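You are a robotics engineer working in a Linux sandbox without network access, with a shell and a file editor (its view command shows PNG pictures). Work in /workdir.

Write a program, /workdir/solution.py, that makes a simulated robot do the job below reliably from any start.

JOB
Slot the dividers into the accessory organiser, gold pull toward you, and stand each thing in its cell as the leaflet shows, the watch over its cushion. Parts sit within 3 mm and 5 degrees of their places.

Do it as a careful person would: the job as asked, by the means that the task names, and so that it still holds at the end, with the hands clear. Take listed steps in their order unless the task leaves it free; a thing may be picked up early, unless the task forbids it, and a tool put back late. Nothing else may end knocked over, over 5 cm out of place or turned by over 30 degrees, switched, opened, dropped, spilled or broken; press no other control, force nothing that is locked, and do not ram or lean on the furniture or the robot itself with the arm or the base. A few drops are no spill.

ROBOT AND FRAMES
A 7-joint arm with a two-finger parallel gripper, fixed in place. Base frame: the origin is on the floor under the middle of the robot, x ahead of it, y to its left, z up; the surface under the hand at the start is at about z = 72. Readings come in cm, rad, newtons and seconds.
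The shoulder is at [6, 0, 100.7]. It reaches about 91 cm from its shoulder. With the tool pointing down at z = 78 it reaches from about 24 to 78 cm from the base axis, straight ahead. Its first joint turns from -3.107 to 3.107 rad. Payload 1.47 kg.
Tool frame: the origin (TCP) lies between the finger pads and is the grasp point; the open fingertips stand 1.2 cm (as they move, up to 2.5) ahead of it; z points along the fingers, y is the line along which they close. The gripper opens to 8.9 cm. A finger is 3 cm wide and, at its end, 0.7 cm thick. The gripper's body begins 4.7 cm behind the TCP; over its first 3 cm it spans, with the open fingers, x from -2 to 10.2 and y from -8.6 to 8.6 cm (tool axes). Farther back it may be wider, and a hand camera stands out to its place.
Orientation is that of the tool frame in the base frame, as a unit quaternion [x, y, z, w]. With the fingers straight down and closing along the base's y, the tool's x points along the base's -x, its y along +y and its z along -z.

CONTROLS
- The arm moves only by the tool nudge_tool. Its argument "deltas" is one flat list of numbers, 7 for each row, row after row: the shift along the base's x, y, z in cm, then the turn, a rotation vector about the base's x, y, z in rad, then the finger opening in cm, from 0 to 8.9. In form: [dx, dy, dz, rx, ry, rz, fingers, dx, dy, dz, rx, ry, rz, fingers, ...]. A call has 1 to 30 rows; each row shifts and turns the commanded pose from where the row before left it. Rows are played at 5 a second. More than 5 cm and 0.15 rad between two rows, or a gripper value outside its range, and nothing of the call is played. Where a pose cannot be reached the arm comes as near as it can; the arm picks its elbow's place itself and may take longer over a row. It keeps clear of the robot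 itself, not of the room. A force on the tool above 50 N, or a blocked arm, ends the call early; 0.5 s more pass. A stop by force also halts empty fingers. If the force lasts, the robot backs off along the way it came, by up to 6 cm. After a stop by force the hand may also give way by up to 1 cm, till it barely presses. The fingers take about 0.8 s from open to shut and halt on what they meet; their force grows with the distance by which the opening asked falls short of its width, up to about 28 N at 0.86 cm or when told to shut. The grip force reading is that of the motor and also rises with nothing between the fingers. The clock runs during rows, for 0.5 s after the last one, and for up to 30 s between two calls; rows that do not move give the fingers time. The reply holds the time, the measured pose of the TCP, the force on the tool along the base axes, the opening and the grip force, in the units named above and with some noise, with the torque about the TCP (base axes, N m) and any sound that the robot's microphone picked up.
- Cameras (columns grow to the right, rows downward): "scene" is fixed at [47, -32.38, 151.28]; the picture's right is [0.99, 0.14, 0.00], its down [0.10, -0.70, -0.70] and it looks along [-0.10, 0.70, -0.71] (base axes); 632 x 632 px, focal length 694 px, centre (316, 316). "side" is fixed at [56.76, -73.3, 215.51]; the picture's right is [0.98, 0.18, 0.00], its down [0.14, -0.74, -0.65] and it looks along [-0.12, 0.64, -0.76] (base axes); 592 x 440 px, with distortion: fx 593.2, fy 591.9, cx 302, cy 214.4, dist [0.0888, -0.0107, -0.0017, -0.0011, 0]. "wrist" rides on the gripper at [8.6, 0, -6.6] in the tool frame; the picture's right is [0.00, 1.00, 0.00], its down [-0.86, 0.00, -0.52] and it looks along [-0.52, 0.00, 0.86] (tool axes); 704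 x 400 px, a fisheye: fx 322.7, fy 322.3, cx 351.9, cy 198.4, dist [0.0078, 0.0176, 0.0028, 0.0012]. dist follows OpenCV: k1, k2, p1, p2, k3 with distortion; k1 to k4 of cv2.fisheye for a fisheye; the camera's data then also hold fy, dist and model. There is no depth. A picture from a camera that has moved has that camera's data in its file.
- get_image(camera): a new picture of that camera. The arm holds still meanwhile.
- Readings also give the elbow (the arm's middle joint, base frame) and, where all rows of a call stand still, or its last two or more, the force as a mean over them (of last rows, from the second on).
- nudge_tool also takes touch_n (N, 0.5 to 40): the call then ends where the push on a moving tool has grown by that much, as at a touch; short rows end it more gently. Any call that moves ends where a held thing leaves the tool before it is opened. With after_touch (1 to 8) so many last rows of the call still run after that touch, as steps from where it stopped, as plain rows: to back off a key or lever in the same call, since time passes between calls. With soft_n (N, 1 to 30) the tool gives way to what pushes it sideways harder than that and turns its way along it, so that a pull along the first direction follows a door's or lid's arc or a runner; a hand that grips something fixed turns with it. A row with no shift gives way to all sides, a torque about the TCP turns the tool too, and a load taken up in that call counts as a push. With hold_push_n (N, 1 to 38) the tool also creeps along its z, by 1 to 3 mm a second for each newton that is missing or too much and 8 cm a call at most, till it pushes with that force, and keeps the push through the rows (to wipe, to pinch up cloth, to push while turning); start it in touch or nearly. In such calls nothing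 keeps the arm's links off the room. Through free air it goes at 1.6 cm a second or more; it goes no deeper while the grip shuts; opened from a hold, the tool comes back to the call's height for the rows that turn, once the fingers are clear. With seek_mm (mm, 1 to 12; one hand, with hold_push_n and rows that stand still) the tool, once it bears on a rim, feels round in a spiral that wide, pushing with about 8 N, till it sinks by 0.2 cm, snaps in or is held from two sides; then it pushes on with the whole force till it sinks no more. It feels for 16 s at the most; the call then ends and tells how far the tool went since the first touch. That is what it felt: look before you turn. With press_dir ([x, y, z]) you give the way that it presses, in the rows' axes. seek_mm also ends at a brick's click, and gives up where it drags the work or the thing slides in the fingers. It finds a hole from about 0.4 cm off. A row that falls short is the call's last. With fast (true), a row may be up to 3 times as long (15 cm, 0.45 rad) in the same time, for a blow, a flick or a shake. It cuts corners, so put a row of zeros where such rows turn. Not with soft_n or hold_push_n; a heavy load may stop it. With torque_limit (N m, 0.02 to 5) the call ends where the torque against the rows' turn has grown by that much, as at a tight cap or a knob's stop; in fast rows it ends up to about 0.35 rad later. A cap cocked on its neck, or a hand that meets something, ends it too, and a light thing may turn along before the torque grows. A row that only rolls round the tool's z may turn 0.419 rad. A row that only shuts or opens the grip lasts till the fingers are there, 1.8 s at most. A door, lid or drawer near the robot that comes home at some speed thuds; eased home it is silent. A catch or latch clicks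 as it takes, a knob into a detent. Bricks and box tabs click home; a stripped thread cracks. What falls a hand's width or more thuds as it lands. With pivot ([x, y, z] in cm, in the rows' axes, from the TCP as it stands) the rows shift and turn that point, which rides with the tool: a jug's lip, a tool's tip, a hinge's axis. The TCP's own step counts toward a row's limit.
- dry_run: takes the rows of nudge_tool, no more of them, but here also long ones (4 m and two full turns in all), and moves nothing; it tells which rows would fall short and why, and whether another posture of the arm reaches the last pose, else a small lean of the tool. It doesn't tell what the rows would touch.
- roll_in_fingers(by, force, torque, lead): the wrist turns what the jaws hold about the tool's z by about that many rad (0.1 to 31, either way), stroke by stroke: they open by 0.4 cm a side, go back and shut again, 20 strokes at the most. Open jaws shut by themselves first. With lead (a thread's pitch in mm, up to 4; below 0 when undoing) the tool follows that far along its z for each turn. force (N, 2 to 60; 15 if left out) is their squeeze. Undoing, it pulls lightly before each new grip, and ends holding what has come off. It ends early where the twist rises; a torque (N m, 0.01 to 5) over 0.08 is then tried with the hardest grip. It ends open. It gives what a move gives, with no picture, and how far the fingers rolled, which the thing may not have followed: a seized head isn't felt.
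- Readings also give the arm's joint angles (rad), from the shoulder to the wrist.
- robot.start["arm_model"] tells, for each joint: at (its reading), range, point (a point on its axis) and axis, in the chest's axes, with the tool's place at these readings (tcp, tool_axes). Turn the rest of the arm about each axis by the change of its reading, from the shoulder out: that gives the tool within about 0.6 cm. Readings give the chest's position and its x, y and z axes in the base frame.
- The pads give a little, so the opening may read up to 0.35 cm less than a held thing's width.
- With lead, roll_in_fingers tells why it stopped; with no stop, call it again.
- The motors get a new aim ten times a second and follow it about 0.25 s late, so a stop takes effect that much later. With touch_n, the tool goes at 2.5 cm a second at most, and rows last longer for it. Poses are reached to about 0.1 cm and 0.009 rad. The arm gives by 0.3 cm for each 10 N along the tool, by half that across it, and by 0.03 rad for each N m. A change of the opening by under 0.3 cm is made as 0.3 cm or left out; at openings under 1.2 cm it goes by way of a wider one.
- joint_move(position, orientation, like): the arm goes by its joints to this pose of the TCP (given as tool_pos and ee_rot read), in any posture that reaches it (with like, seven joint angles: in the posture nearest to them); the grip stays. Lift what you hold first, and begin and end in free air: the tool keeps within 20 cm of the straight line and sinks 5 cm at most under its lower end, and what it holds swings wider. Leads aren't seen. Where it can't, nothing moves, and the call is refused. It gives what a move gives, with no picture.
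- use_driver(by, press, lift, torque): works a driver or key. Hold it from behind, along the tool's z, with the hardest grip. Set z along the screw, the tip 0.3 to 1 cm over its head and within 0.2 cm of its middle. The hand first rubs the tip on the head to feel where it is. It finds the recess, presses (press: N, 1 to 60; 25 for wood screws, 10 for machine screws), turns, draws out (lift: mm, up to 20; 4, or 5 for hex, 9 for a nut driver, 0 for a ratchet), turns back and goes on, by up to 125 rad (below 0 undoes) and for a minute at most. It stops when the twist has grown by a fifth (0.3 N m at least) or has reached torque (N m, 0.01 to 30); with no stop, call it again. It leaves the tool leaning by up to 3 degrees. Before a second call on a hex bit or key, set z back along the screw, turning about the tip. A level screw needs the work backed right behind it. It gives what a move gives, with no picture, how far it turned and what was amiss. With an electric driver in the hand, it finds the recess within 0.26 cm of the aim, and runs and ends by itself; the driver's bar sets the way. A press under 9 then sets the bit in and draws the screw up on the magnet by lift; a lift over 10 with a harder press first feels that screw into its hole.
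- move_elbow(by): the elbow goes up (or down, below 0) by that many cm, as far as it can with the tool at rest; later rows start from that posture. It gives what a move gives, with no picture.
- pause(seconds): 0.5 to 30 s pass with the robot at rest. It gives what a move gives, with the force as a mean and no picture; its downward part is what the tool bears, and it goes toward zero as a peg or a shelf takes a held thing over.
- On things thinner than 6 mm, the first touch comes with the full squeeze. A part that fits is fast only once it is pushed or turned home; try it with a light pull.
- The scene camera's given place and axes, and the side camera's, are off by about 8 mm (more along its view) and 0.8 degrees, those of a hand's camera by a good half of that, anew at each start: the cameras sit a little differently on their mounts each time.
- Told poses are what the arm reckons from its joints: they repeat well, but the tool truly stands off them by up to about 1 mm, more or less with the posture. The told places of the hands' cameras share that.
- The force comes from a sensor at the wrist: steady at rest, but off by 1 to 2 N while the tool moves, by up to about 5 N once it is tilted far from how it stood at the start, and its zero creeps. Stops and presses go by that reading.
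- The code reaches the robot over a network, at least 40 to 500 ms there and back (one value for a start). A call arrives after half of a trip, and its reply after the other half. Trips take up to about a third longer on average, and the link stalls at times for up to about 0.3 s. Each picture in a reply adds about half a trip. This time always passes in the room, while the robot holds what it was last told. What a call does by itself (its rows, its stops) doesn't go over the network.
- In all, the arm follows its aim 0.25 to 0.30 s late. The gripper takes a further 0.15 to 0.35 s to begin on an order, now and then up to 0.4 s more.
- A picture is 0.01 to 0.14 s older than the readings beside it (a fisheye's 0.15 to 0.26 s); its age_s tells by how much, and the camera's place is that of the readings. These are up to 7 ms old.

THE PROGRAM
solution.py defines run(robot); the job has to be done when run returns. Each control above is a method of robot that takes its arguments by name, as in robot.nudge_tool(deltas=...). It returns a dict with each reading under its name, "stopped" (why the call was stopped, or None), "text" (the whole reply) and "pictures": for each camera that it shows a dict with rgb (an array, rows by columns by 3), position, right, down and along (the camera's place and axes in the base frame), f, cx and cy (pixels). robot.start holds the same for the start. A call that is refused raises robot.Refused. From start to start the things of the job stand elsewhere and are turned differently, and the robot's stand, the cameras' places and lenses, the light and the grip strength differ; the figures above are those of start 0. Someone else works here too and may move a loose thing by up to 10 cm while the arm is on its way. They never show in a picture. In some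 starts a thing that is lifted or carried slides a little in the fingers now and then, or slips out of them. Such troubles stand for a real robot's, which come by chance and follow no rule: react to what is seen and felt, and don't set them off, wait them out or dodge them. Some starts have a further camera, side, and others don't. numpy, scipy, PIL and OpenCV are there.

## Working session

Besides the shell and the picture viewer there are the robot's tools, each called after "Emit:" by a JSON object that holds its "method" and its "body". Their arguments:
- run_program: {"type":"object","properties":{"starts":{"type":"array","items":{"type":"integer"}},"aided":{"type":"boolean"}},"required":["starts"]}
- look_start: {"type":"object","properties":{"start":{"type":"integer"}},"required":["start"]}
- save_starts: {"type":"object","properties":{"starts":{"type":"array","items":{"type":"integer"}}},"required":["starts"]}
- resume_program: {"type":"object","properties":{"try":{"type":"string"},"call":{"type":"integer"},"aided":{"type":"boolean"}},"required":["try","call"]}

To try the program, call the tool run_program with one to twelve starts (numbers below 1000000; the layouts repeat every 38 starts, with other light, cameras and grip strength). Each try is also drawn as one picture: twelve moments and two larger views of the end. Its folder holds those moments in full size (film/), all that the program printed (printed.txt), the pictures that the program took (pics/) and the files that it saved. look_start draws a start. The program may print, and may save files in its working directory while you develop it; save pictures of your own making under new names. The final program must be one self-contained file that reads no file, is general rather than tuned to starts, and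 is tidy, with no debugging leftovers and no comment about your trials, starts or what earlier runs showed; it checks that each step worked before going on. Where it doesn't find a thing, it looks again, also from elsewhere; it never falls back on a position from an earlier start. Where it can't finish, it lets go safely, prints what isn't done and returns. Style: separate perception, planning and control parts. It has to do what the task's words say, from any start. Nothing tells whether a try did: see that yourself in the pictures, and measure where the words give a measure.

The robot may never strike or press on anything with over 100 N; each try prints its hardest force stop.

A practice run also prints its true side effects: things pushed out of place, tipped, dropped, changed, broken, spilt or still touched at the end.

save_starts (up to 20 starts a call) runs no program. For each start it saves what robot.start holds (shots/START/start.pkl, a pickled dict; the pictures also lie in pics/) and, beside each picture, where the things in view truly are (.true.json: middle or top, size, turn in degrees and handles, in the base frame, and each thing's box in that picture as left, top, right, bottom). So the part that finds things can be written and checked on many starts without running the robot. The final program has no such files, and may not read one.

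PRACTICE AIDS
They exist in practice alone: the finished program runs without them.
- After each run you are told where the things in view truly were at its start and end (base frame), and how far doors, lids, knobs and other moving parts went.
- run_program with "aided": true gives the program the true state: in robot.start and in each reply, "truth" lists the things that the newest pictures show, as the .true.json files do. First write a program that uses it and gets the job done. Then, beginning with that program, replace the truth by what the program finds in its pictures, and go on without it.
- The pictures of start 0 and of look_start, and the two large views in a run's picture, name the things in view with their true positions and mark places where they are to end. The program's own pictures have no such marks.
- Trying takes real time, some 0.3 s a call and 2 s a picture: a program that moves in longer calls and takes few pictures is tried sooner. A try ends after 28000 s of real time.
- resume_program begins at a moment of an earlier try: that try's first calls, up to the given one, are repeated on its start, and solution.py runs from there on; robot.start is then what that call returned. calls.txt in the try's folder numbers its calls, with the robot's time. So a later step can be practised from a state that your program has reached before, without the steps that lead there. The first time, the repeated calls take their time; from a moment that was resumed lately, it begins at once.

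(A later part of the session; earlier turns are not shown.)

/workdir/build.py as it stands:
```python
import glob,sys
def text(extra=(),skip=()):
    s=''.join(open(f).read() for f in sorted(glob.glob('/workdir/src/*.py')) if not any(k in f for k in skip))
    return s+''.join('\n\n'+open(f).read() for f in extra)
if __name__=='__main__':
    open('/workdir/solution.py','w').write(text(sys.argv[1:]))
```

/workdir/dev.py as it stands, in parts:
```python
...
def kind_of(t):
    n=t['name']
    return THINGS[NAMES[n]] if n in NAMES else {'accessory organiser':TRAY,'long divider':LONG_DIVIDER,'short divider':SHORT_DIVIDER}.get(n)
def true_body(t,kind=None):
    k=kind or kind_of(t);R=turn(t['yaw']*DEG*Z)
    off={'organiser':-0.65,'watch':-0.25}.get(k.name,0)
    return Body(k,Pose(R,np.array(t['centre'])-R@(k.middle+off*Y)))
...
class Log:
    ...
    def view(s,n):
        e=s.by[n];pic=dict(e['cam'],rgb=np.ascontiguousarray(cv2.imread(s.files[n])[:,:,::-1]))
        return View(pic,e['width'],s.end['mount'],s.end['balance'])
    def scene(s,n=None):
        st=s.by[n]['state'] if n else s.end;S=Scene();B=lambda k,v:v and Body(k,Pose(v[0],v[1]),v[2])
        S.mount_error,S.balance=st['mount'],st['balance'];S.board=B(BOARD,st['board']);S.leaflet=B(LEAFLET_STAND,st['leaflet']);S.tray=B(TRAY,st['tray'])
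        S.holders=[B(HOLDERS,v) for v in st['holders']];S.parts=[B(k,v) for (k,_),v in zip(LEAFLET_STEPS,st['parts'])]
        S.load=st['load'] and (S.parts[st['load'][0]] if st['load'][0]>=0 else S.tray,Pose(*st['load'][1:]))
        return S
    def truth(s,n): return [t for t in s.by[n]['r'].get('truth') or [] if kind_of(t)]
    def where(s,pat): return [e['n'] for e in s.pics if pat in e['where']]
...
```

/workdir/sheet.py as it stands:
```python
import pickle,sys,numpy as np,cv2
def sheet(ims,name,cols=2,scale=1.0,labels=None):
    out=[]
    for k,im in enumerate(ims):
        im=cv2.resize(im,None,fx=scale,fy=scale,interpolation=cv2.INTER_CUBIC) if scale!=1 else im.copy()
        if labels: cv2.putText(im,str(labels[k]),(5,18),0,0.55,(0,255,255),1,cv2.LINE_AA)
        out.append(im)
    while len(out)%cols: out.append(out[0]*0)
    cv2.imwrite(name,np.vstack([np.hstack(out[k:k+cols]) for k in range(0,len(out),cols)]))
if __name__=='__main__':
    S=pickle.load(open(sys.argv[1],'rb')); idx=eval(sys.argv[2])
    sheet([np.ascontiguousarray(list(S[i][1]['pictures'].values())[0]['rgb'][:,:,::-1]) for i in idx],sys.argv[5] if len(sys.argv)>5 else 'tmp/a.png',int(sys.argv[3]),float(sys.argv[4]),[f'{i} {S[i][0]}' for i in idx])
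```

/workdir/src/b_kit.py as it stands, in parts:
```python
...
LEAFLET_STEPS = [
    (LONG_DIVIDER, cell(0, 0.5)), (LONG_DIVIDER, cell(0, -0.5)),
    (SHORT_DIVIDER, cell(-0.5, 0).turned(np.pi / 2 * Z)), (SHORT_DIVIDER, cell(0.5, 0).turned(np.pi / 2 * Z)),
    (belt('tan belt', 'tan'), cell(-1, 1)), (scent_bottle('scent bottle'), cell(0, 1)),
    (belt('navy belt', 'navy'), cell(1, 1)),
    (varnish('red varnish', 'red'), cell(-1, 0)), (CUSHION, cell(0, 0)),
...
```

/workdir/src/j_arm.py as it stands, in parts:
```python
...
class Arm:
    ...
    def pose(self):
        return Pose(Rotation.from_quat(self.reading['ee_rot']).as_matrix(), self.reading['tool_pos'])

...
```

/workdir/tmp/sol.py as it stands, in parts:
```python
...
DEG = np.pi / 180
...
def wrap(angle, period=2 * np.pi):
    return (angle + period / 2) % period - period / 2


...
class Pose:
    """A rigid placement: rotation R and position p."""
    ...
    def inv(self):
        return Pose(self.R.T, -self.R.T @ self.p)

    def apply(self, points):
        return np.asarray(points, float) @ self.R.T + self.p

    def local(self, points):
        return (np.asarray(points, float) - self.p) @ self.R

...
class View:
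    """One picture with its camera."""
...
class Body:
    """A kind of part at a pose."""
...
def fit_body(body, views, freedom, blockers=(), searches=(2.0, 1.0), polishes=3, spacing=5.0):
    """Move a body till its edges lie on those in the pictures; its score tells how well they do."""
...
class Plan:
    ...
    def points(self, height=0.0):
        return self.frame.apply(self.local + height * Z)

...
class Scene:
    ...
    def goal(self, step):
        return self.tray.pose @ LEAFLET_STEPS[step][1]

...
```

Emit:
{"method": "run_program", "body": {"starts": [0,3,9], "aided": true}}

```text
start 0: the program ran to its end; ended at 955 s after 504 calls; force stops 0; side effects: none; picture: runs/012_start0/film.png
truly, at the start (base frame, cm): accessory organiser middle [35.7, 53.8, 75.0], turned 44.0 degrees; long divider middle [5.3, 59.0, 74.4], turned -45.0 degrees; short divider middle [9.9, 63.6, 74.4], turned -45.0 degrees; long divider middle [14.5, 68.2, 74.4], turned -45.0 degrees; short divider middle [19.1, 72.8, 74.4], turned -45.0 degrees; coiled tan belt middle [48.7, 22.6, 74.9], turned -124.0 degrees; amber scent bottle middle [43.0, 36.0, 76.5], turned 10.0 degrees; coiled navy belt middle [62.6, 22.2, 74.9], turned -40.0 degrees; red nail varnish middle [39.2, 16.5, 76.5], turned 7.0 degrees; watch cushion middle [52.0, 7.6, 75.9], turned 62.0 degrees; white nail varnish middle [64.5, 33.2, 76.5], turned 161.0 degrees; purple ring case middle [64.4, 13.1, 74.7], turned -159.0 degrees; green balm pot middle [32.7, 20.6, 74.9], turned 86.0 degrees; teal ring case middle [63.4, 41.8, 74.7], turned 5.0 degrees; gold bangle watch middle [45.2, 11.2, 73.8], turned -54.0 degrees; blue felt board middle [32.2, 46.3, 73.0], turned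 -45.0 degrees
truly, at the end (base frame, cm): accessory organiser middle [30.9, 48.0, 75.0], turned -45.0 degrees; long divider middle [33.6, 50.7, 75.7], turned -45.0 degrees; short divider middle [28.9, 51.0, 75.7], turned -135.0 degrees; long divider middle [29.2, 46.3, 75.7], turned -45.0 degrees; short divider middle [33.9, 45.9, 75.7], turned 45.0 degrees; coiled tan belt middle [30.7, 57.7, 76.2], turned -44.0 degrees; amber scent bottle middle [35.8, 52.8, 77.8], turned 44.0 degrees; coiled navy belt middle [40.7, 47.9, 76.2], turned -45.0 degrees; red nail varnish middle [26.3, 53.4, 77.8], turned 22.0 degrees; watch cushion middle [31.4, 48.5, 77.2], turned 92.0 degrees; white nail varnish middle [36.4, 43.6, 77.8], turned 176.0 degrees; purple ring case middle [22.0, 49.0, 76.5], turned -136.0 degrees; green balm pot middle [26.9, 44.1, 76.5], turned 41.0 degrees; teal ring case middle [31.8, 39.0, 76.5], turned 44.0 degrees; gold bangle watch middle [31.2, 48.3, 78.3], turned -44.0 degrees; blue felt board middle [32.1, 46.3, 73.0], turned -45.0 degrees
calls 504 time 955 cpu 75

start 3: the program ran to its end; ended at 388 s after 226 calls; force stops 0; side effects: ao short1 is still touched; picture: runs/012_start3/film.png
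truly, at the start (base frame, cm): accessory organiser middle [26.8, 44.4, 75.0], turned -132.0 degrees; long divider middle [-1.8, 59.0, 74.4], turned -45.0 degrees; short divider middle [2.8, 63.6, 74.4], turned -45.0 degrees; long divider middle [7.4, 68.2, 74.4], turned -45.0 degrees; short divider middle [12.0, 72.8, 74.4], turned -45.0 degrees; coiled tan belt middle [40.4, 8.4, 74.9], turned -145.0 degrees; amber scent bottle middle [60.2, 29.1, 76.5], turned -2.0 degrees; coiled navy belt middle [52.6, 40.9, 74.9], turned 38.0 degrees; red nail varnish middle [59.9, 47.5, 75.6], turned 121.0 degrees; watch cushion middle [38.2, 28.2, 75.9], turned 174.0 degrees; white nail varnish middle [49.4, -0.1, 75.6], turned 175.0 degrees; purple ring case middle [56.0, 10.3, 74.3], turned -60.0 degrees; green balm pot middle [51.5, 25.8, 75.2], turned -60.0 degrees; teal ring case middle [57.6, 21.3, 75.2], turned -51.0 degrees; gold bangle watch middle [37.7, 16.8, 73.8], turned -45.0 degrees; blue felt board middle [25.1, 46.3, 73.0], turned -45.0 degrees
truly, at the end (base frame, cm): accessory organiser middle [25.3, 46.6, 75.0], turned -45.0 degrees; long divider middle [23.5, 44.9, 75.7], turned 135.0 degrees; short divider middle [23.3, 49.6, 75.7], turned -136.0 degrees; long divider middle [28.0, 49.3, 75.7], turned 135.0 degrees; short divider middle [28.4, 44.9, 78.3], turned 45.0 degrees; coiled tan belt middle [40.4, 8.4, 74.9], turned -145.0 degrees; amber scent bottle middle [60.2, 29.1, 76.5], turned -2.0 degrees; coiled navy belt middle [52.6, 40.9, 74.9], turned 38.0 degrees; red nail varnish middle [59.9, 47.5, 75.6], turned 121.0 degrees; watch cushion middle [38.2, 28.2, 75.9], turned 174.0 degrees; white nail varnish middle [49.4, -0.1, 75.6],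 turned 175.0 degrees; purple ring case middle [56.0, 10.3, 74.3], turned -60.0 degrees; green balm pot middle [51.5, 25.8, 75.2], turned -60.0 degrees; teal ring case middle [57.6, 21.3, 75.2], turned -51.0 degrees; gold bangle watch middle [37.7, 16.8, 73.8], turned -45.0 degrees; blue felt board middle [25.1, 46.4, 73.0], turned -45.0 degrees
call 226 t 388: it does not go in
Traceback (most recent call last):
  File "solution.py", line 1808, in run
    try: job.run()
         ~~~~~~~^^
  File "solution.py", line 1753, in run
    self.do_step(step)
    ~~~~~~~~~~~~^^^^^^
  File "solution.py", line 1744, in do_step
    self.carry_out(move)
    ~~~~~~~~~~~~~~^^^^^^
  File "solution.py", line 1714, in carry_out
    self.slot_in(move.put.tool)
    ~~~~~~~~~~~~^^^^^^^^^^^^^^^
  File "solution.py", line 1703, in slot_in
    raise Trouble('it does not go in')
<run_path>.Trouble: it does not go in

calls 226 time 388 cpu 30

start 9: the program ran to its end; ended at 843 s after 525 calls; force stops 0; side effects: none; picture: runs/012_start9/film.png
truly, at the start (base frame, cm): accessory organiser middle [46.9, 6.8, 75.0], turned 2.0 degrees; long divider middle [35.5, 33.0, 74.4], turned -90.0 degrees; short divider middle [42.0, 33.0, 74.4], turned -90.0 degrees; long divider middle [48.5, 33.0, 74.4], turned -90.0 degrees; short divider middle [55.0, 33.0, 74.4], turned -90.0 degrees; coiled tan belt middle [33.7, -33.5, 74.9], turned -147.0 degrees; amber scent bottle middle [56.3, -11.2, 76.5], turned 25.0 degrees; coiled navy belt middle [33.4, -14.2, 74.9], turned 136.0 degrees; red nail varnish middle [44.3, -16.8, 76.5], turned -9.0 degrees; watch cushion middle [34.1, -45.2, 75.0], turned 82.0 degrees; white nail varnish middle [52.3, -30.8, 76.5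], turned 175.0 degrees; purple ring case middle [40.9, -11.0, 75.2], turned -83.0 degrees; green balm pot middle [60.1, -30.9, 75.2], turned -81.0 degrees; teal ring case middle [54.7, -22.0, 75.2], turned 96.0 degrees; gold bangle watch middle [43.3, -32.6, 73.8], turned -47.0 degrees; blue felt board middle [45.5, 5.0, 73.0], turned -90.0 degrees
truly, at the end (base frame, cm): accessory organiser middle [45.9, 7.1, 75.0], turned -90.0 degrees; long divider middle [43.5, 7.0, 75.7], turned -90.0 degrees; short divider middle [46.5, 10.6, 75.7], turned -180.0 degrees; long divider middle [49.7, 7.0, 75.7], turned -90.0 degrees; short divider middle [46.5, 3.5, 75.7], turned -180.0 degrees; coiled tan belt middle [52.8, 14.0, 76.2], turned -94.0 degrees; amber scent bottle middle [52.6, 7.2, 77.8], turned -1.0 degrees; coiled navy belt middle [52.7, 0.2, 76.2], turned -90.0 degrees; red nail varnish middle [46.5, 14.1, 77.8], turned 21.0 degrees; watch cushion middle [46.5, 7.1, 77.2], turned 142.0 degrees; white nail varnish middle [46.5, 0.1, 77.8], turned -155.0 degrees; purple ring case middle [40.4, 14.1, 76.5], turned -90.0 degrees; green balm pot middle [40.3, 7.0, 76.5], turned -51.0 degrees; teal ring case middle [40.3, 0.1, 76.5], turned 91.0 degrees; gold bangle watch middle [46.4, 7.1, 78.3], turned -90.0 degrees; blue felt board middle [45.5, 5.0, 73.0], turned -90.0 degrees
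calls 525 time 843 cpu 73
```

```bash
cd /workdir; ls runs/012_start0; cat runs/012_start0/printed.txt | head; grep -E "in_place|transfer|TROUBLE|lose|take/grip.*g 2|lower/feel.*stopped" runs/012_start0/log.txt | cut -c1-170; grep slot_in runs/012_start3/log.txt | grep -v "slot_in/go rows [245]" | cut -c1-130 | sed 's/do_step.carry_out.//'
```

```text
calls.txt
film
film.png
log.pkl
log.txt
pics
printed.txt
solution.py
calls 504 time 955 cpu 75
46 107s turn_organiser/take/grip rows 1 p 28.68 60.99 77.24 F 0.7 -0.1 0.0 M -0.02 0.04 -0.04 w 0.59 g 27 
50 123s turn_organiser/lower/feel rows 17 p 38.02 55.10 77.26 F 0.9 0.6 -2.2 M -0.15 -0.10 0.09 w 0.59 g 27 stopped in row 15: the force on the tool changed by as much as
    # in_place 0 False off [-25.94, -14.1, -1.23] angle 0.5 (0.0s)
    # transfer long divider final True cost 0.1 grasp [0.0, 0.0, 3.53] [lee 1.10 open 2.60 lean 1 p [5.23, 59.02, 76.5]] [lee 1.02 open 2.60 lean 0 p [33.52, 50.62, 77.72
69 158s do_step/carry_out/take/grip rows 1 p 5.29 59.05 76.44 F 0.6 0.1 0.4 M -0.04 0.07 0.00 w 0.41 g 25 
    # in_place 0 True off [-0.06, 0.04, 0.09] angle 0.5 (0.0s)
    # in_place 1 False off [-26.0, 5.09, -1.27] angle 0.4 (0.0s)
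    # transfer long divider final True cost 0.1 grasp [0.0, 0.0, 3.53] [lee 1.10 open 2.60 lean 0 p [14.38, 68.21, 76.44]] [lee 1.02 open 2.60 lean 0 p [29.15, 46.21, 77.
99 215s do_step/carry_out/take/grip rows 1 p 14.40 68.21 76.53 F 0.8 0.1 0.3 M 0.05 0.00 0.00 w 0.41 g 26 
    # in_place 1 True off [0.07, 0.05, 0.07] angle 0.8 (0.0s)
    # in_place 2 False off [-4.46, 22.47, -1.2] angle 89.9 (0.0s)
    # transfer short divider final True cost 0.1 grasp [0.0, 0.0, 3.53] [lee 1.10 open 2.60 lean 0 p [9.81, 63.62, 76.53]] [lee 1.02 open 2.60 lean 0 p [28.85, 50.88, 77.
131 275s do_step/carry_out/take/grip rows 1 p 9.89 63.59 76.41 F 0.3 0.0 0.3 M 0.02 0.04 0.00 w 0.41 g 26 
    # in_place 2 True off [0.1, 0.01, 0.06] angle 0.2 (0.0s)
    # in_place 3 False off [8.57, 29.47, -1.22] angle 90.0 (0.0s)
    # transfer short divider final True cost 0.8 grasp [0.31, 0.0, 3.72] [lee 1.10 open 2.60 lean 12 p [19.21, 72.59, 76.68]] [lee 0.84 open 2.60 lean 12 p [34.01, 46.14,
168 346s do_step/carry_out/take/grip rows 1 p 19.24 72.62 76.66 F 0.8 -0.3 0.7 M 0.03 0.09 0.02 w 0.41 g 26 
    # in_place 3 True off [0.04, 0.02, 0.09] angle 0.6 (0.0s)
    # in_place 4 False off [37.52, -12.27, -1.2] angle 79.0 (0.0s)
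    # transfer tan belt final True cost 1.3 grasp [0.0, 0.0, 3.67] [lee 1.10 open 7.00 lean 0 p [48.62, 22.55, 76.66]] [lee 0.10 open 5.00 lean 0 p [30.76, 57.75, 77.86]]
198 404s do_step/carry_out/take/grip rows 1 p 48.62 22.60 76.55 F 0.4 -0.8 0.6 M 0.11 0.04 0.00 w 4.96 g 28 
206 418s do_step/carry_out/lower/feel rows 16 p 30.79 57.78 78.73 F 0.7 -0.2 0.7 M 0.05 0.03 0.01 w 4.96 g 28 stopped in row 4: the force on the tool changed by as much a
    # in_place 4 False off [-0.12, 0.13, 0.12] angle 5.5 (0.0s)
    # transfer tan belt final True cost 1.5 grasp [0.0, 0.0, 5.47] [lee 0.67 open 7.00 lean 0 p [30.73, 57.84, 79.72]] [lee 0.56 open 7.00 lean 0 p [30.72, 57.67, 79.6]] 
221 448s do_step/carry_out/take/grip rows 1 p 30.70 57.83 79.67 F 0.7 -0.5 0.8 M 0.08 0.06 0.00 w 4.91 g 28 
229 462s do_step/carry_out/lower/feel rows 17 p 30.78 57.69 79.68 F 0.4 -0.4 0.7 M 0.09 0.01 0.01 w 4.91 g 27 stopped in row 14: the force on the tool changed by as much 
    # in_place 4 False off [0.01, -0.02, 0.11] angle 4.5 (0.0s)
    # transfer tan belt final True cost 1.5 grasp [0.0, 0.0, 5.47] [lee 0.68 open 7.00 lean 0 p [30.73, 57.65, 79.73]] [lee 0.57 open 7.00 lean 0 p [30.73, 57.67, 79.62]]
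242 488s do_step/carry_out/take/grip rows 1 p 30.67 57.62 79.67 F 0.3 -0.3 0.8 M 0.05 0.04 0.00 w 4.96 g 28 
250 503s do_step/carry_out/lower/feel rows 16 p 30.72 57.69 79.66 F 0.7 -0.4 0.5 M 0.11 0.06 0.01 w 4.96 g 28 stopped in row 14: the force on the tool changed by as much 
    # in_place 4 True off [-0.06, -0.06, 0.09] angle 0.2 (0.0s)
    # in_place 5 False off [16.96, -6.71, -1.38] angle 35.8 (0.0s)
    # transfer scent bottle final True cost 0.7 grasp [0.0, 0.0, 4.29] [lee 1.10 open 6.00 lean 0 p [42.94, 35.98, 77.07]] [lee 0.30 open 4.50 lean 0 p [35.69, 52.72, 78.
267 532s do_step/carry_out/take/grip rows 1 p 42.93 35.99 77.04 F 0.6 -0.4 0.8 M 0.03 0.09 0.01 w 3.81 g 26 
275 546s do_step/carry_out/lower/feel rows 16 p 35.71 52.71 78.87 F 0.0 -0.7 0.9 M 0.04 -0.01 0.00 w 3.81 g 26 stopped in row 9: the force on the tool changed by as much 
    # in_place 5 True off [0.06, 0.03, 0.02] angle 0.3 (0.0s)
    # in_place 6 False off [33.68, -2.69, -1.25] angle 4.5 (0.0s)
    # transfer navy belt final True cost 1.4 grasp [0.0, 0.0, 3.67] [lee 1.10 open 7.00 lean 0 p [62.56, 22.15, 76.58]] [lee 0.07 open 5.00 lean 0 p [40.63, 47.85, 77.84]
292 578s do_step/carry_out/take/grip rows 1 p 62.57 22.12 76.68 F 0.6 -0.3 0.8 M 0.04 0.07 0.00 w 4.96 g 28 
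300 591s do_step/carry_out/lower/feel rows 16 p 40.63 47.84 78.71 F 0.4 0.1 0.6 M 0.04 0.05 0.01 w 4.96 g 28 stopped in row 3: the force on the tool changed by as much as
    # in_place 6 True off [0.05, 0.06, 0.11] angle 1.9 (0.0s)
    # in_place 7 False off [35.13, -17.08, -1.32] angle 0.0 (0.0s)
    # transfer red varnish final True cost 0.0 grasp [0.0, 0.0, 7.09] [lee 1.10 open 3.70 lean 0 p [39.18, 16.45, 79.92]] [lee 1.10 open 3.70 lean 0 p [26.32, 53.34, 81.2
319 624s do_step/carry_out/take/grip rows 1 p 39.19 16.45 79.88 F 0.6 -0.5 0.5 M 0.05 0.08 0.02 w 1.60 g 27 
327 639s do_step/carry_out/lower/feel rows 16 p 26.34 53.37 81.17 F 0.2 -0.4 1.1 M 0.03 0.04 0.00 w 1.60 g 28 stopped in row 13: the force on the tool changed by as much 
    # in_place 7 True off [-0.04, -0.11, -0.03] angle 0.0 (0.0s)
    # in_place 8 False off [43.39, -14.5, -1.2] angle 0.0 (0.0s)
    # transfer watch cushion final True cost 0.2 grasp [0.0, 0.0, 6.04] [lee 1.10 open 6.00 lean 0 p [51.87, 7.56, 79.03]] [lee 0.85 open 6.00 lean 0 p [31.32, 48.43, 80.
356 691s do_step/carry_out/lower/feel rows 16 p 31.34 48.47 80.28 F 0.9 -0.4 0.9 M 0.09 0.14 0.00 w 3.32 g 12 stopped in row 13: the force on the tool changed by as much 
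    # in_place 8 True off [-0.04, 0.06, 0.08] angle 0.0 (0.0s)
    # in_place 9 False off [27.27, 12.58, -1.4] angle 0.0 (0.0s)
    # transfer white varnish final True cost 0.0 grasp [0.0, 0.0, 7.09] [lee 1.10 open 3.70 lean 0 p [64.45, 33.14, 79.85]] [lee 1.10 open 3.70 lean 0 p [36.25, 43.49, 81
375 723s do_step/carry_out/take/grip rows 1 p 64.43 33.16 79.97 F 0.8 -0.3 0.9 M 0.06 0.13 0.01 w 1.60 g 28 
383 739s do_step/carry_out/lower/feel rows 17 p 36.27 43.57 81.24 F 1.1 -0.7 1.0 M 0.13 0.16 0.01 w 1.60 g 28 stopped in row 13: the force on the tool changed by as much 
    # in_place 9 True off [-0.06, 0.09, -0.01] angle 0.0 (0.0s)
    # in_place 10 False off [55.38, 4.46, -1.83] angle 30.6 (0.0s)
    # transfer purple ring case final True cost 1.1 grasp [0.0, 0.0, 3.87] [lee 1.10 open 6.20 lean 19 p [64.49, 12.56, 76.16]] [lee 0.24 open 4.70 lean 0 p [21.96, 48.97
402 770s do_step/carry_out/take/grip rows 1 p 64.39 12.66 76.15 F 1.5 -0.7 0.7 M 0.06 0.16 0.06 w 4.00 g 25 
410 785s do_step/carry_out/lower/feel rows 16 p 21.97 49.00 78.84 F 1.2 -0.4 0.8 M 0.07 0.15 0.01 w 4.00 g 25 stopped in row 5: the force on the tool changed by as much a
    # in_place 10 True off [-0.12, -0.01, 0.07] angle 0.7 (0.0s)
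    # in_place 11 False off [20.56, -12.66, -1.71] angle 19.9 (0.0s)
    # transfer balm pot final True cost 1.6 grasp [0.0, 0.28, 5.6] [lee 1.10 open 6.90 lean 8 p [31.97, 19.98, 77.98]] [lee 0.45 open 6.90 lean 12 p [27.23, 44.03, 79.79]
431 820s do_step/carry_out/take/grip rows 1 p 32.02 20.01 78.06 F 1.4 -0.8 1.0 M 0.08 0.23 0.03 w 4.64 g 24 
439 836s do_step/carry_out/lower/feel rows 17 p 27.19 44.10 79.86 F 1.5 -0.4 1.2 M 0.01 0.22 0.00 w 4.64 g 25 stopped in row 14: the force on the tool changed by as much 
    # in_place 11 True off [-0.1, -0.04, -0.0] angle 0.0 (0.0s)
    # in_place 12 False off [20.43, 24.1, -1.72] angle 41.3 (0.0s)
    # transfer teal ring case final True cost 2.0 grasp [-0.3, 0.0, 3.84] [lee 0.60 open 5.20 lean 8 p [63.28, 41.96, 76.3]] [lee 0.08 open 4.70 lean 12 p [31.66, 38.9, 7
458 872s do_step/carry_out/take/grip rows 1 p 63.31 41.96 76.32 F 1.6 -1.0 0.8 M 0.13 0.21 -0.02 w 4.00 g 26 
466 887s do_step/carry_out/lower/feel rows 17 p 31.71 38.91 78.84 F 0.9 -0.9 1.3 M 0.09 0.19 0.05 w 4.00 g 26 stopped in row 5: the force on the tool changed by as much a
    # in_place 12 True off [-0.04, -0.16, 0.12] angle 0.8 (0.0s)
    # in_place 13 False off [36.09, -16.49, -4.52] angle 9.4 (0.0s)
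    # transfer watch final True cost 0.7 grasp [0.0, 0.0, 2.59] [lee 1.10 open 7.05 lean 0 p [45.24, 11.29, 75.45]] [lee 0.84 open 7.05 lean 0 p [31.31, 48.43, 79.97]] (1
487 927s do_step/carry_out/take/grip rows 1 p 45.29 11.30 75.46 F 1.5 -0.8 0.9 M 0.12 0.22 0.01 w 4.88 g 27 
495 943s do_step/carry_out/lower/feel rows 16 p 31.39 48.45 79.95 F 1.2 -0.8 1.4 M 0.09 0.18 0.01 w 4.88 g 27 stopped in row 13: the force on the tool changed by as much 
    # in_place 13 True off [-0.02, 0.01, 0.08] angle 0.4 (0.0s)
73 147s slot_in/go rows 1 p 28.15 49.50 81.31 F -0.1 -0.6 -0.1 M 0.08 0.02 0.01 w 0.40 g 26 
76 152s slot_in/feel rows 13 p 28.17 49.48 79.92 F -0.3 -0.6 -0.3 M 0.08 -0.03 0.00 w 0.40 g 26 
77 158s slot_in/feel rows 26 p 28.21 49.48 77.81 F -0.4 -1.0 0.4 M 0.06 0.02 0.01 w 0.40 g 26 stopped in row 25:
105 204s slot_in/go rows 1 p 23.78 45.12 81.35 F -0.2 -0.4 -0.4 M 0.06 -0.01 0.01 w 0.40 g 26 
108 209s slot_in/feel rows 13 p 23.87 45.12 80.59 F -0.5 -0.6 0.1 M 0.02 -0.07 -0.02 w 0.40 g 26 stopped in row 
114 217s slot_in/feel rows 13 p 23.88 45.05 79.94 F -0.6 -0.5 -0.4 M 0.03 -0.03 0.05 w 0.40 g 26 
115 222s slot_in/feel rows 26 p 23.89 45.00 77.82 F -0.7 -0.8 0.6 M 0.02 -0.08 0.00 w 0.40 g 26 stopped in row 2
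141 265s slot_in/go rows 1 p 23.57 49.85 81.36 F -0.1 -0.3 -0.5 M 0.03 -0.02 0.00 w 0.40 g 26 
144 270s slot_in/feel rows 14 p 23.54 49.84 79.91 F -0.1 -0.1 -0.3 M 0.00 0.00 0.01 w 0.40 g 26 
145 276s slot_in/feel rows 26 p 23.53 49.82 77.74 F 0.0 -0.6 0.6 M -0.05 0.10 0.03 w 0.40 g 26 stopped in row 25
171 316s slot_in/go rows 1 p 28.79 45.13 81.53 F -0.1 0.0 -0.5 M 0.00 0.00 0.02 w 0.40 g 26 
174 321s slot_in/feel rows 14 p 28.75 45.11 80.94 F -0.1 0.0 -0.6 M 0.00 0.00 0.02 w 0.40 g 26 stopped in row 9:
180 329s slot_in/feel rows 14 p 28.88 45.26 80.35 F -0.4 0.1 -0.8 M -0.01 -0.03 0.04 w 0.40 g 26 stopped in row 
183 332s slot_in/go rows 3 p 28.81 45.21 81.42 F -0.4 -0.1 -0.7 M 0.00 -0.03 0.02 w 0.40 g 26 
186 336s slot_in/feel rows 14 p 28.68 45.10 81.00 F 0.5 1.1 -0.2 M 0.00 -0.01 0.01 w 0.40 g 27 stopped in row 8:
189 339s slot_in/go rows 1 p 28.63 45.01 81.39 F -0.4 0.1 -0.7 M -0.02 -0.04 0.02 w 0.40 g 26 
192 345s slot_in/feel rows 14 p 28.82 45.00 80.29 F -0.9 -0.4 0.6 M 0.03 -0.11 0.02 w 0.40 g 26 stopped in row 1
195 348s slot_in/go rows 3 p 28.77 44.99 81.44 F -0.4 -0.1 -0.6 M 0.02 -0.05 0.02 w 0.40 g 26 
198 352s slot_in/feel rows 13 p 28.69 45.20 81.32 F -0.3 0.0 -0.5 M 0.01 -0.04 0.02 w 0.40 g 26 stopped in row 5
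201 354s slot_in/go rows 1 p 28.61 45.29 81.39 F -0.4 -0.5 -0.4 M 0.08 -0.04 0.01 w 0.40 g 26 
204 360s slot_in/feel rows 14 p 28.91 45.16 80.25 F -1.5 -1.3 2.3 M 0.12 -0.19 0.00 w 0.40 g 26 
205 362s slot_in/feel rows 27 p 28.90 45.14 80.11 F -1.1 -0.9 1.2 M 0.02 -0.12 0.01 w 0.40 g 26 stopped in row 5
208 365s slot_in/go rows 3 p 28.88 45.14 81.36 F -0.5 0.1 -0.5 M 0.00 -0.04 0.03 w 0.40 g 26 
211 370s slot_in/feel rows 13 p 28.79 44.96 80.16 F 0.0 0.7 -0.1 M -0.05 -0.02 0.03 w 0.40 g 26 
212 372s slot_in/feel rows 26 p 28.81 44.97 80.05 F -0.2 -0.1 0.4 M 0.04 -0.07 0.01 w 0.40 g 26 stopped in row 5
215 375s slot_in/go rows 3 p 28.72 44.91 81.38 F -0.3 0.0 -0.8 M 0.00 -0.01 0.01 w 0.40 g 26 
218 379s slot_in/feel rows 13 p 28.73 45.28 80.85 F 0.2 -0.3 0.3 M -0.03 -0.07 0.06 w 0.40 g 26 stopped in row 8
224 386s slot_in/feel rows 13 p 28.54 45.14 80.79 F 0.2 -0.5 -0.4 M -0.05 -0.07 0.05 w 0.40 g 26 stopped in row 
```

View /workdir/runs/012_start0/film.png

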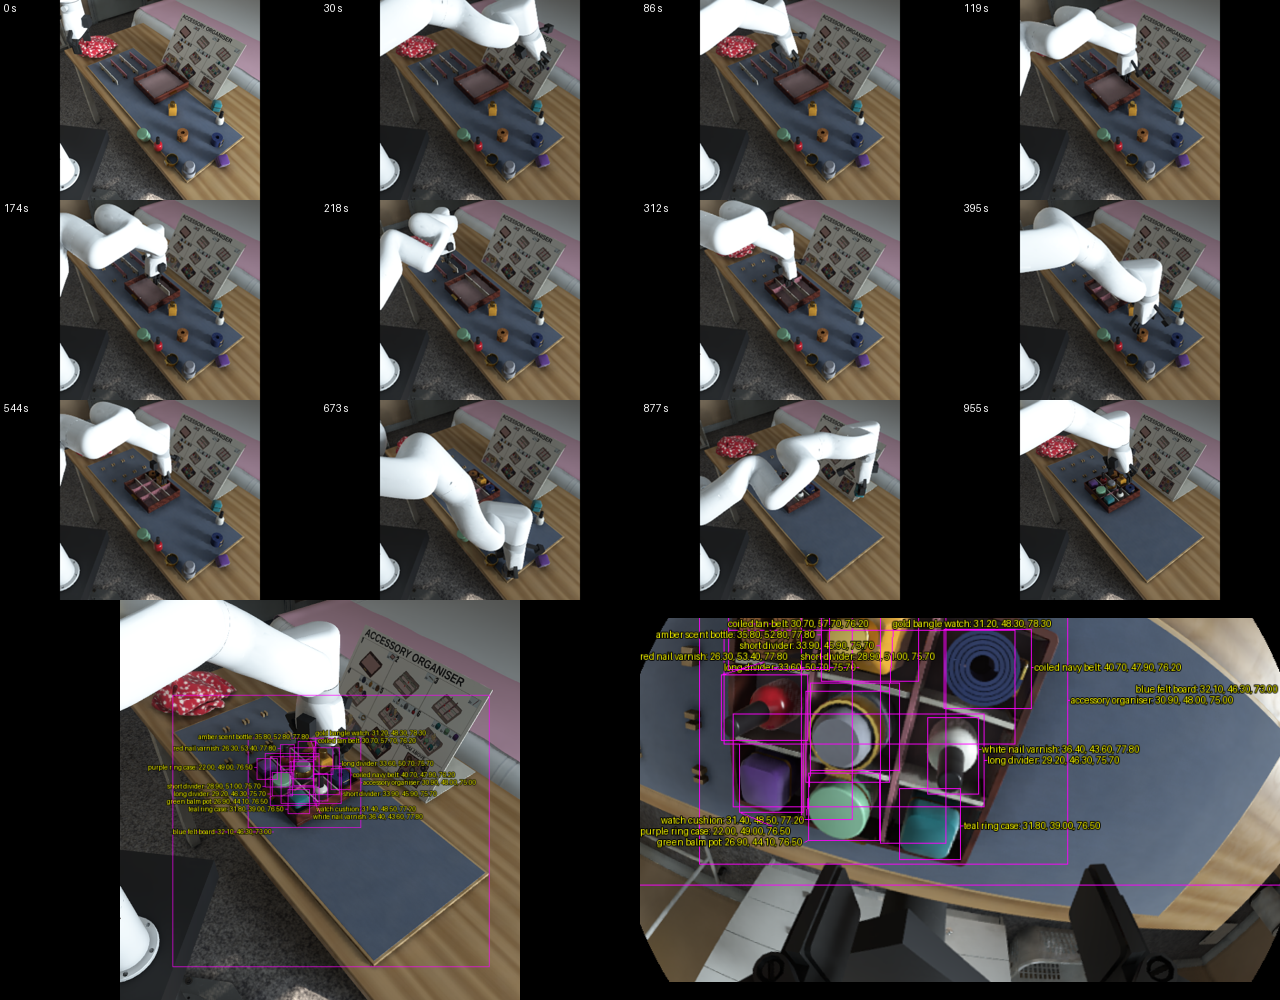

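```bash
cd /workdir && cat > inhand.py <<'E'
from dev import *
L=Log(sys.argv[1]);lo,hi=(int(a) for a in sys.argv[2:4]) if len(sys.argv)>2 else (0,9999)
for e in L.pics:
    st=e['state']
    if st['load'] and lo<=e['n']<=hi and st['load'][0]>=0:
        kind=LEAFLET_STEPS[st['load'][0]][0];v=View(dict(e['cam'],rgb=None));held=Pose(*st['load'][1:])
        exp=v.tool@held;c=[t for t in L.truth(e['n']) if kind_of(t) is kind]
        if not c: print(e['n'],kind.name,'not seen');continue
        t=min(c,key=lambda t:np.linalg.norm(t['centre']-exp.p));b=true_body(t)
        print(e['n'],e['where'][-22:],kind.name,'off(tool)',(b.middle-exp.apply(kind.middle))@v.tool.R,'dyaw %.1f'%(wrap(b.pose.yaw-exp.yaw,2*np.pi/(kind.symmetry or 1e9))/DEG),'tilt',t['tilt'],'exp %.1f'%(exp.tilt/DEG),'w',e['width'])
E
python3 inhand.py 012_start3; python3 -c "
from dev import *
L=Log('012_start3');print(L.truth(175)[:2] if 175 in L.by and L.by[175]['name']=='get_image' else L.truth(L.where('slot_in')[-1])[:2])"
```

```text
67 do_step/carry_out/view long divider off(tool) [-0.02 -0.15  0.08] dyaw -0.0 tilt 0 exp 0.1 w 0.4
71 do_step/carry_out/view long divider off(tool) [0.05 0.06 0.11] dyaw -0.4 tilt 0 exp 0.2 w 0.4
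75 carry_out/slot_in/view long divider off(tool) [0.01 0.07 0.1 ] dyaw -0.4 tilt 0 exp 0.2 w 0.4
99 do_step/carry_out/view long divider off(tool) [-0.18 -0.1   0.14] dyaw -0.0 tilt 1 exp 0.6 w 0.4
103 do_step/carry_out/view long divider off(tool) [-0.07  0.03  0.13] dyaw 0.4 tilt 0 exp 0.0 w 0.4
107 carry_out/slot_in/view long divider off(tool) [-0.06  0.07  0.14] dyaw 0.4 tilt 0 exp 0.0 w 0.4
110 carry_out/slot_in/view long divider off(tool) [-0.06  0.04  0.16] dyaw -0.5 tilt 0 exp 0.1 w 0.4
113 carry_out/slot_in/view long divider off(tool) [-0.05  0.06  0.09] dyaw -0.1 tilt 0 exp 0.0 w 0.4
135 do_step/carry_out/view short divider off(tool) [-0.07 -0.12  0.04] dyaw -0.0 tilt 0 exp 0.2 w 0.4
139 do_step/carry_out/view short divider off(tool) [-0.1   0.04  0.06] dyaw -0.4 tilt 0 exp 0.1 w 0.4
143 carry_out/slot_in/view short divider off(tool) [-0.19 -0.    0.04] dyaw -0.5 tilt 0 exp 0.1 w 0.4
165 do_step/carry_out/view short divider off(tool) [0.13 0.08 0.15] dyaw -0.1 tilt 0 exp 0.2 w 0.4
169 do_step/carry_out/view short divider off(tool) [-0.12  0.    0.14] dyaw -0.1 tilt 0 exp 0.3 w 0.4
173 carry_out/slot_in/view short divider off(tool) [-0.07  0.03  0.13] dyaw -0.5 tilt 0 exp 0.3 w 0.4
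176 carry_out/slot_in/view short divider off(tool) [-0.03 -0.01  0.17] dyaw -0.5 tilt 1 exp 0.3 w 0.4
179 carry_out/slot_in/view short divider off(tool) [-0.03 -0.01  0.19] dyaw -0.5 tilt 0 exp 0.2 w 0.4
182 carry_out/slot_in/view short divider off(tool) [-0.06  0.02  0.27] dyaw -0.6 tilt 6 exp 0.2 w 0.4
185 carry_out/slot_in/view short divider off(tool) [-0.02  0.01  0.21] dyaw 0.0 tilt 5 exp 0.3 w 0.4
188 carry_out/slot_in/view short divider off(tool) [-0.02  0.03  0.18] dyaw 0.0 tilt 5 exp 0.3 w 0.4
191 carry_out/slot_in/view short divider off(tool) [-0.02 -0.01  0.22] dyaw -0.5 tilt 5 exp 0.2 w 0.4
194 carry_out/slot_in/view short divider off(tool) [-0.02 -0.    0.25] dyaw -0.5 tilt 6 exp 0.3 w 0.4
197 carry_out/slot_in/view short divider off(tool) [-0.03 -0.    0.2 ] dyaw -0.5 tilt 5 exp 0.2 w 0.4
200 carry_out/slot_in/view short divider off(tool) [ 0.   -0.02  0.15] dyaw 0.4 tilt 5 exp 0.1 w 0.4
203 carry_out/slot_in/view short divider off(tool) [-0.01  0.03  0.21] dyaw -0.1 tilt 5 exp 0.1 w 0.4
207 carry_out/slot_in/view short divider off(tool) [0.03 0.   0.26] dyaw -0.1 tilt 7 exp 0.2 w 0.4
210 carry_out/slot_in/view short divider off(tool) [-0.03  0.03  0.24] dyaw -0.6 tilt 7 exp 0.1 w 0.4
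214 carry_out/slot_in/view short divider off(tool) [0.02 0.01 0.22] dyaw -0.6 tilt 7 exp 0.1 w 0.4
217 carry_out/slot_in/view short divider off(tool) [-0.09  0.06  0.19] dyaw 0.3 tilt 7 exp 0.0 w 0.4
220 carry_out/slot_in/view short divider off(tool) [-0.03  0.03  0.23] dyaw 0.5 tilt 7 exp 0.3 w 0.4
223 carry_out/slot_in/view short divider off(tool) [-0.11 -0.    0.23] dyaw 0.5 tilt 7 exp 0.3 w 0.4
226 carry_out/slot_in/view short divider off(tool) [-0.05  0.05  0.26] dyaw -0.1 tilt 7 exp 0.5 w 0.4
[{'name': 'accessory organiser', 'centre': [25.3, 46.6, 75.0], 'size': [21.8, 20.7, 4.3], 'yaw': -45.0, 'tilt': 0, 'foot_top_z': [72.9, 77.2]}, {'name': 'long divider', 'centre': [23.5, 44.9, 75.7], 'size': [20.4, 0.4, 3.0], 'yaw': 135.0, 'tilt': 0, 'foot_top_z': [74.2, 77.2]}]
```

```bash
cd /workdir && cat > t13.py <<'E'
from dev import *
for run in sys.argv[1:]:
  L=Log(run)
  for n in L.where('slot_in'):
    S=L.scene(n);v=L.view(n);part,held=S.load;k=S.parts.index(part)
    b=Body(part.kind,v.tool@held);R=b.pose.R
    fr=np.stack([np.r_[0.15*R[:,1],0,0,0],np.r_[0,0,0,0.01*Z],np.r_[0.2*Z,0,0,0],np.r_[0,0,0,0.05*R[:,1]]],1)
    f=fit_body(b,[v],fr,(),(1.0,),4,3.0)
    t=S.tray;ft=np.stack([np.r_[0.15*R[:,1],0,0,0],np.r_[0,0,0,0.01*Z],np.r_[0.1*R[:,0],0,0,0],np.r_[0.05*Z,0,0,0]],1)
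    g=fit_body(t,[v],ft,[f]+[p for p in S.parts[:k]],(),4,3.0)
    slot=g.pose@LEAFLET_STEPS[k][1];slot0=S.goal(k);h=part.kind.points[:,0].max()
    ends=lambda p,s:s.local(p.apply([(h,0,0),(-h,0,0)]))[:,1]*np.sign(s.R[:,1]@v.tool.R[:,1])
    nxt=[e for e in L.log if e['n']>n and 'feel' in e['where']][:1]
    T=[x for x in L.truth(n) if kind_of(x) is part.kind];T=min(T,key=lambda x:np.linalg.norm(x['centre']-b.middle))
    print(n,k,'h %.1f'%(b.pose.p[2]-slot0.p[2]),'sc %.2f %.2f'%(f.score,g.score),'blind',ends(b.pose,slot0),'seen',ends(f.pose,slot),'div',(f.middle-b.middle)@v.tool.R,'pitch %.1f (%d)'%(np.arcsin(f.pose.R[2,0])/DEG,T['tilt']),'tray',(g.middle-t.middle)@v.tool.R,'->',nxt and round(nxt[0]['r']['tool_pos'][2]-(slot0@held.inv()).p[2],2))
E
python3 t13.py 012_start0 012_start3 012_start9;  grep -A1 "slot_in/feel.*stopped" runs/012_start3/log.txt | grep -E "slot_in/(go|feel)"| cut -c1-120 | sed 's/do_step.carry_out.//' | head -12
```

```text
78 0 h 3.5 sc 1.11 0.94 blind [-0.03 -0.09] seen [-0.13 -0.13] div [ 0.   -0.03 -0.34] pitch 1.9 (0) tray [-0.05  0.04 -0.01] -> 2.26
108 1 h 3.5 sc 1.13 0.94 blind [-0.06 -0.07] seen [-0.15 -0.1 ] div [ 0.   -0.04 -0.3 ] pitch 2.2 (0) tray [-0.05  0.02 -0.01] -> 2.29
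140 2 h 3.5 sc 1.03 0.88 blind [-0.04 -0.04] seen [-0.1  -0.06] div [-0.   -0.02 -0.25] pitch 1.0 (0) tray [ 0.05  0.02 -0.02] -> 2.26
144 2 h 1.1 sc 1.00 0.88 blind [-0.02 -0.02] seen [-0.13 -0.06] div [-0.   -0.03 -0.5 ] pitch 3.4 (0) tray [ 0.15  0.04 -0.02] -> 2.22
147 2 h 3.5 sc 1.01 0.90 blind [0.03 0.03] seen [-0.05  0.01] div [-0.   -0.02 -0.2 ] pitch 1.3 (0) tray [ 0.    0.03 -0.01] -> 2.22
177 3 h 3.5 sc 0.97 0.88 blind [-0.04 -0.09] seen [-0.05 -0.16] div [-0.03 -0.04 -0.16] pitch -0.8 (0) tray [-0.02  0.   -0.02] -> 2.23
75 0 h 3.5 sc 1.13 0.96 blind [-0.05 -0.06] seen [-0.18 -0.14] div [-0.   -0.08 -0.12] pitch -0.5 (0) tray [-0.06  0.02 -0.01] -> 2.18
107 1 h 3.5 sc 1.12 0.94 blind [-0.07 -0.15] seen [-0.14 -0.18] div [ 0.   -0.07 -0.15] pitch -0.7 (0) tray [-0.06 -0.03 -0.01] -> 2.84
110 1 h 2.8 sc 1.13 0.94 blind [-0.05 -0.1 ] seen [-0.12 -0.12] div [ 0.   -0.08 -0.2 ] pitch -0.5 (0) tray [-0.04 -0.03 -0.02] -> 2.19
113 1 h 3.5 sc 1.13 0.93 blind [-0.08  0.02] seen [-0.14 -0.01] div [ 0.   -0.07 -0.02] pitch -1.9 (0) tray [-0.02 -0.02  0.01] -> 2.19
143 2 h 3.5 sc 0.97 0.87 blind [ 0.02 -0.02] seen [-0.04 -0.05] div [ 0.   -0.03 -0.16] pitch 0.6 (0) tray [ 0.07  0.01 -0.07] -> 2.18
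173 3 h 3.5 sc 0.90 0.95 blind [0.01 0.07] seen [-0.04 -0.03] div [-0.08 -0.05 -0.39] pitch -4.6 (0) tray [-0.01  0.03  0.03] -> 3.0
176 3 h 2.9 sc 0.93 0.92 blind [-0.01  0.05] seen [-0.06 -0.04] div [-0.07 -0.05 -0.34] pitch -3.3 (1) tray [0.02 0.02 0.03] -> 2.41
179 3 h 3.5 sc 0.93 0.95 blind [-0.02  0.05] seen [-0.05 -0.03] div [-0.06 -0.05 -0.31] pitch -2.7 (0) tray [-0.01  0.    0.03] -> 2.41
182 3 h 2.3 sc 1.01 0.90 blind [-0.06  0.01] seen [-0.12 -0.08] div [-0.01 -0.06 -0.04] pitch 4.3 (6) tray [0.   0.01 0.02] -> 3.06
185 3 h 3.6 sc 0.99 0.94 blind [ 0.05 -0.05] seen [-0.04 -0.1 ] div [-0.02 -0.05 -0.1 ] pitch 4.1 (5) tray [-0.04  0.02  0.04] -> 3.06
188 3 h 3.1 sc 0.97 0.93 blind [ 0.04 -0.08] seen [-0.12 -0.1 ] div [-0.04 -0.05 -0.2 ] pitch 3.4 (5) tray [-0.13  0.03  0.07] -> 2.35
191 3 h 3.5 sc 0.95 0.93 blind [0.12 0.18] seen [-0.09  0.17] div [-0.02 -0.04 -0.09] pitch 3.8 (5) tray [-0.21  0.07  0.08] -> 2.35
194 3 h 2.3 sc 1.01 0.79 blind [0.11 0.17] seen [-0.08  0.07] div [-0.03 -0.08 -0.16] pitch 4.5 (6) tray [-0.02  0.06  0.01] -> 3.38
197 3 h 3.5 sc 0.99 0.84 blind [-0.17 -0.11] seen [-0.36 -0.1 ] div [-0.03 -0.05 -0.15] pitch 4.2 (5) tray [-0.11  0.04  0.05] -> 3.38
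200 3 h 3.3 sc 0.94 0.82 blind [-0.16 -0.08] seen [-0.39 -0.06] div [-0.05 -0.05 -0.24] pitch 3.1 (5) tray [-0.11  0.06  0.06] -> 2.31
203 3 h 3.5 sc 0.99 0.79 blind [0.15 0.08] seen [-0.05  0.07] div [-0.04 -0.06 -0.19] pitch 3.4 (5) tray [-0.07  0.04  0.05] -> 2.31
207 3 h 2.1 sc 0.96 0.71 blind [0.11 0.03] seen [-0.08 -0.04] div [ 0.02 -0.08  0.09] pitch 3.1 (7) tray [-0.02  0.04  0.02] -> 2.22
210 3 h 3.5 sc 0.95 0.93 blind [0.14 0.22] seen [-0.07  0.25] div [-0.07 -0.05 -0.32] pitch 4.6 (7) tray [-0.21  0.04  0.07] -> 2.22
214 3 h 2.1 sc 1.00 0.79 blind [0.09 0.16] seen [-0.11  0.02] div [-0.   -0.12 -0.01] pitch 2.6 (7) tray [-0.05  0.05  0.04] -> 2.91
217 3 h 3.4 sc 1.00 0.80 blind [-0.19 -0.08] seen [-0.4  -0.08] div [-0.03 -0.06 -0.15] pitch 5.5 (7) tray [-0.1   0.05  0.04] -> 2.91
220 3 h 2.9 sc 0.83 0.76 blind [-0.12 -0.07] seen [-0.41 -0.06] div [-0.04 -0.05 -0.17] pitch 2.1 (7) tray [-0.07  0.08  0.03] -> 2.85
223 3 h 3.5 sc 0.85 0.81 blind [-0.16 -0.1 ] seen [-0.41 -0.16] div [-0.   -0.09 -0.01] pitch 1.6 (7) tray [-0.11  0.06  0.05] -> 2.85
226 3 h 2.8 sc 0.89 0.88 blind [-0.07 -0.15] seen [-0.34 -0.18] div [-0.01 -0.09 -0.06] pitch 1.3 (7) tray [-0.25  0.05  0.08] -> []
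81 0 h 3.5 sc 1.08 0.95 blind [-0.02 -0.01] seen [-0.07 -0.03] div [-0.   -0.01 -0.13] pitch -0.6 (0) tray [-0.06  0.02  0.03] -> 2.25
113 1 h 3.6 sc 1.08 0.96 blind [-0.04 -0.09] seen [-0.12 -0.1 ] div [ 0.   -0.01 -0.12] pitch -1.2 (0) tray [-0.08  0.03 -0.02] -> 2.27
147 2 h 3.5 sc 1.12 0.86 blind [-0.05 -0.06] seen [-0.08 -0.02] div [-0.   -0.01 -0.1 ] pitch 0.6 (0) tray [ 0.   -0.02 -0.02] -> 2.23
179 3 h 3.5 sc 1.12 0.87 blind [ 0.03 -0.  ] seen [ 0.02 -0.  ] div [ 0.   -0.01 -0.15] pitch 0.2 (0) tray [ 0.02 -0.01 -0.02] -> 2.22
77 158s slot_in/feel rows 26 p 28.21 49.48 77.81 F -0.4 -1.0 0.4 M 0.06 0.02 0.01 w 0.40 g 26 stopped 
108 209s slot_in/feel rows 13 p 23.87 45.12 80.59 F -0.5 -0.6 0.1 M 0.02 -0.07 -0.02 w 0.40 g 26 stopp
109 210s slot_in/go rows 4 p 23.87 45.12 80.59 F -0.5 -0.9 -0.4 M 0.04 -0.05 -0.03 w 0.40 g 26 
115 222s slot_in/feel rows 26 p 23.89 45.00 77.82 F -0.7 -0.8 0.6 M 0.02 -0.08 0.00 w 0.40 g 26 stoppe
145 276s slot_in/feel rows 26 p 23.53 49.82 77.74 F 0.0 -0.6 0.6 M -0.05 0.10 0.03 w 0.40 g 26 stopped
174 321s slot_in/feel rows 14 p 28.75 45.11 80.94 F -0.1 0.0 -0.6 M 0.00 0.00 0.02 w 0.40 g 26 stopped
175 322s slot_in/go rows 4 p 28.72 45.11 80.90 F -1.1 -0.9 1.3 M 0.07 -0.07 0.02 w 0.40 g 26 
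180 329s slot_in/feel rows 14 p 28.88 45.26 80.35 F -0.4 0.1 -0.8 M -0.01 -0.03 0.04 w 0.40 g 26 stopp
181 331s slot_in/go rows 4 p 28.83 45.26 80.25 F -0.7 -0.4 0.4 M 0.05 -0.09 0.02 w 0.40 g 26 
186 336s slot_in/feel rows 14 p 28.68 45.10 81.00 F 0.5 1.1 -0.2 M 0.00 -0.01 0.01 w 0.40 g 27 stopped
187 338s slot_in/go rows 4 p 28.65 45.11 81.03 F 1.3 1.7 0.6 M 0.01 -0.03 0.01 w 0.40 g 26 
192 345s slot_in/feel rows 14 p 28.82 45.00 80.29 F -0.9 -0.4 0.6 M 0.03 -0.11 0.02 w 0.40 g 26 stoppe
```

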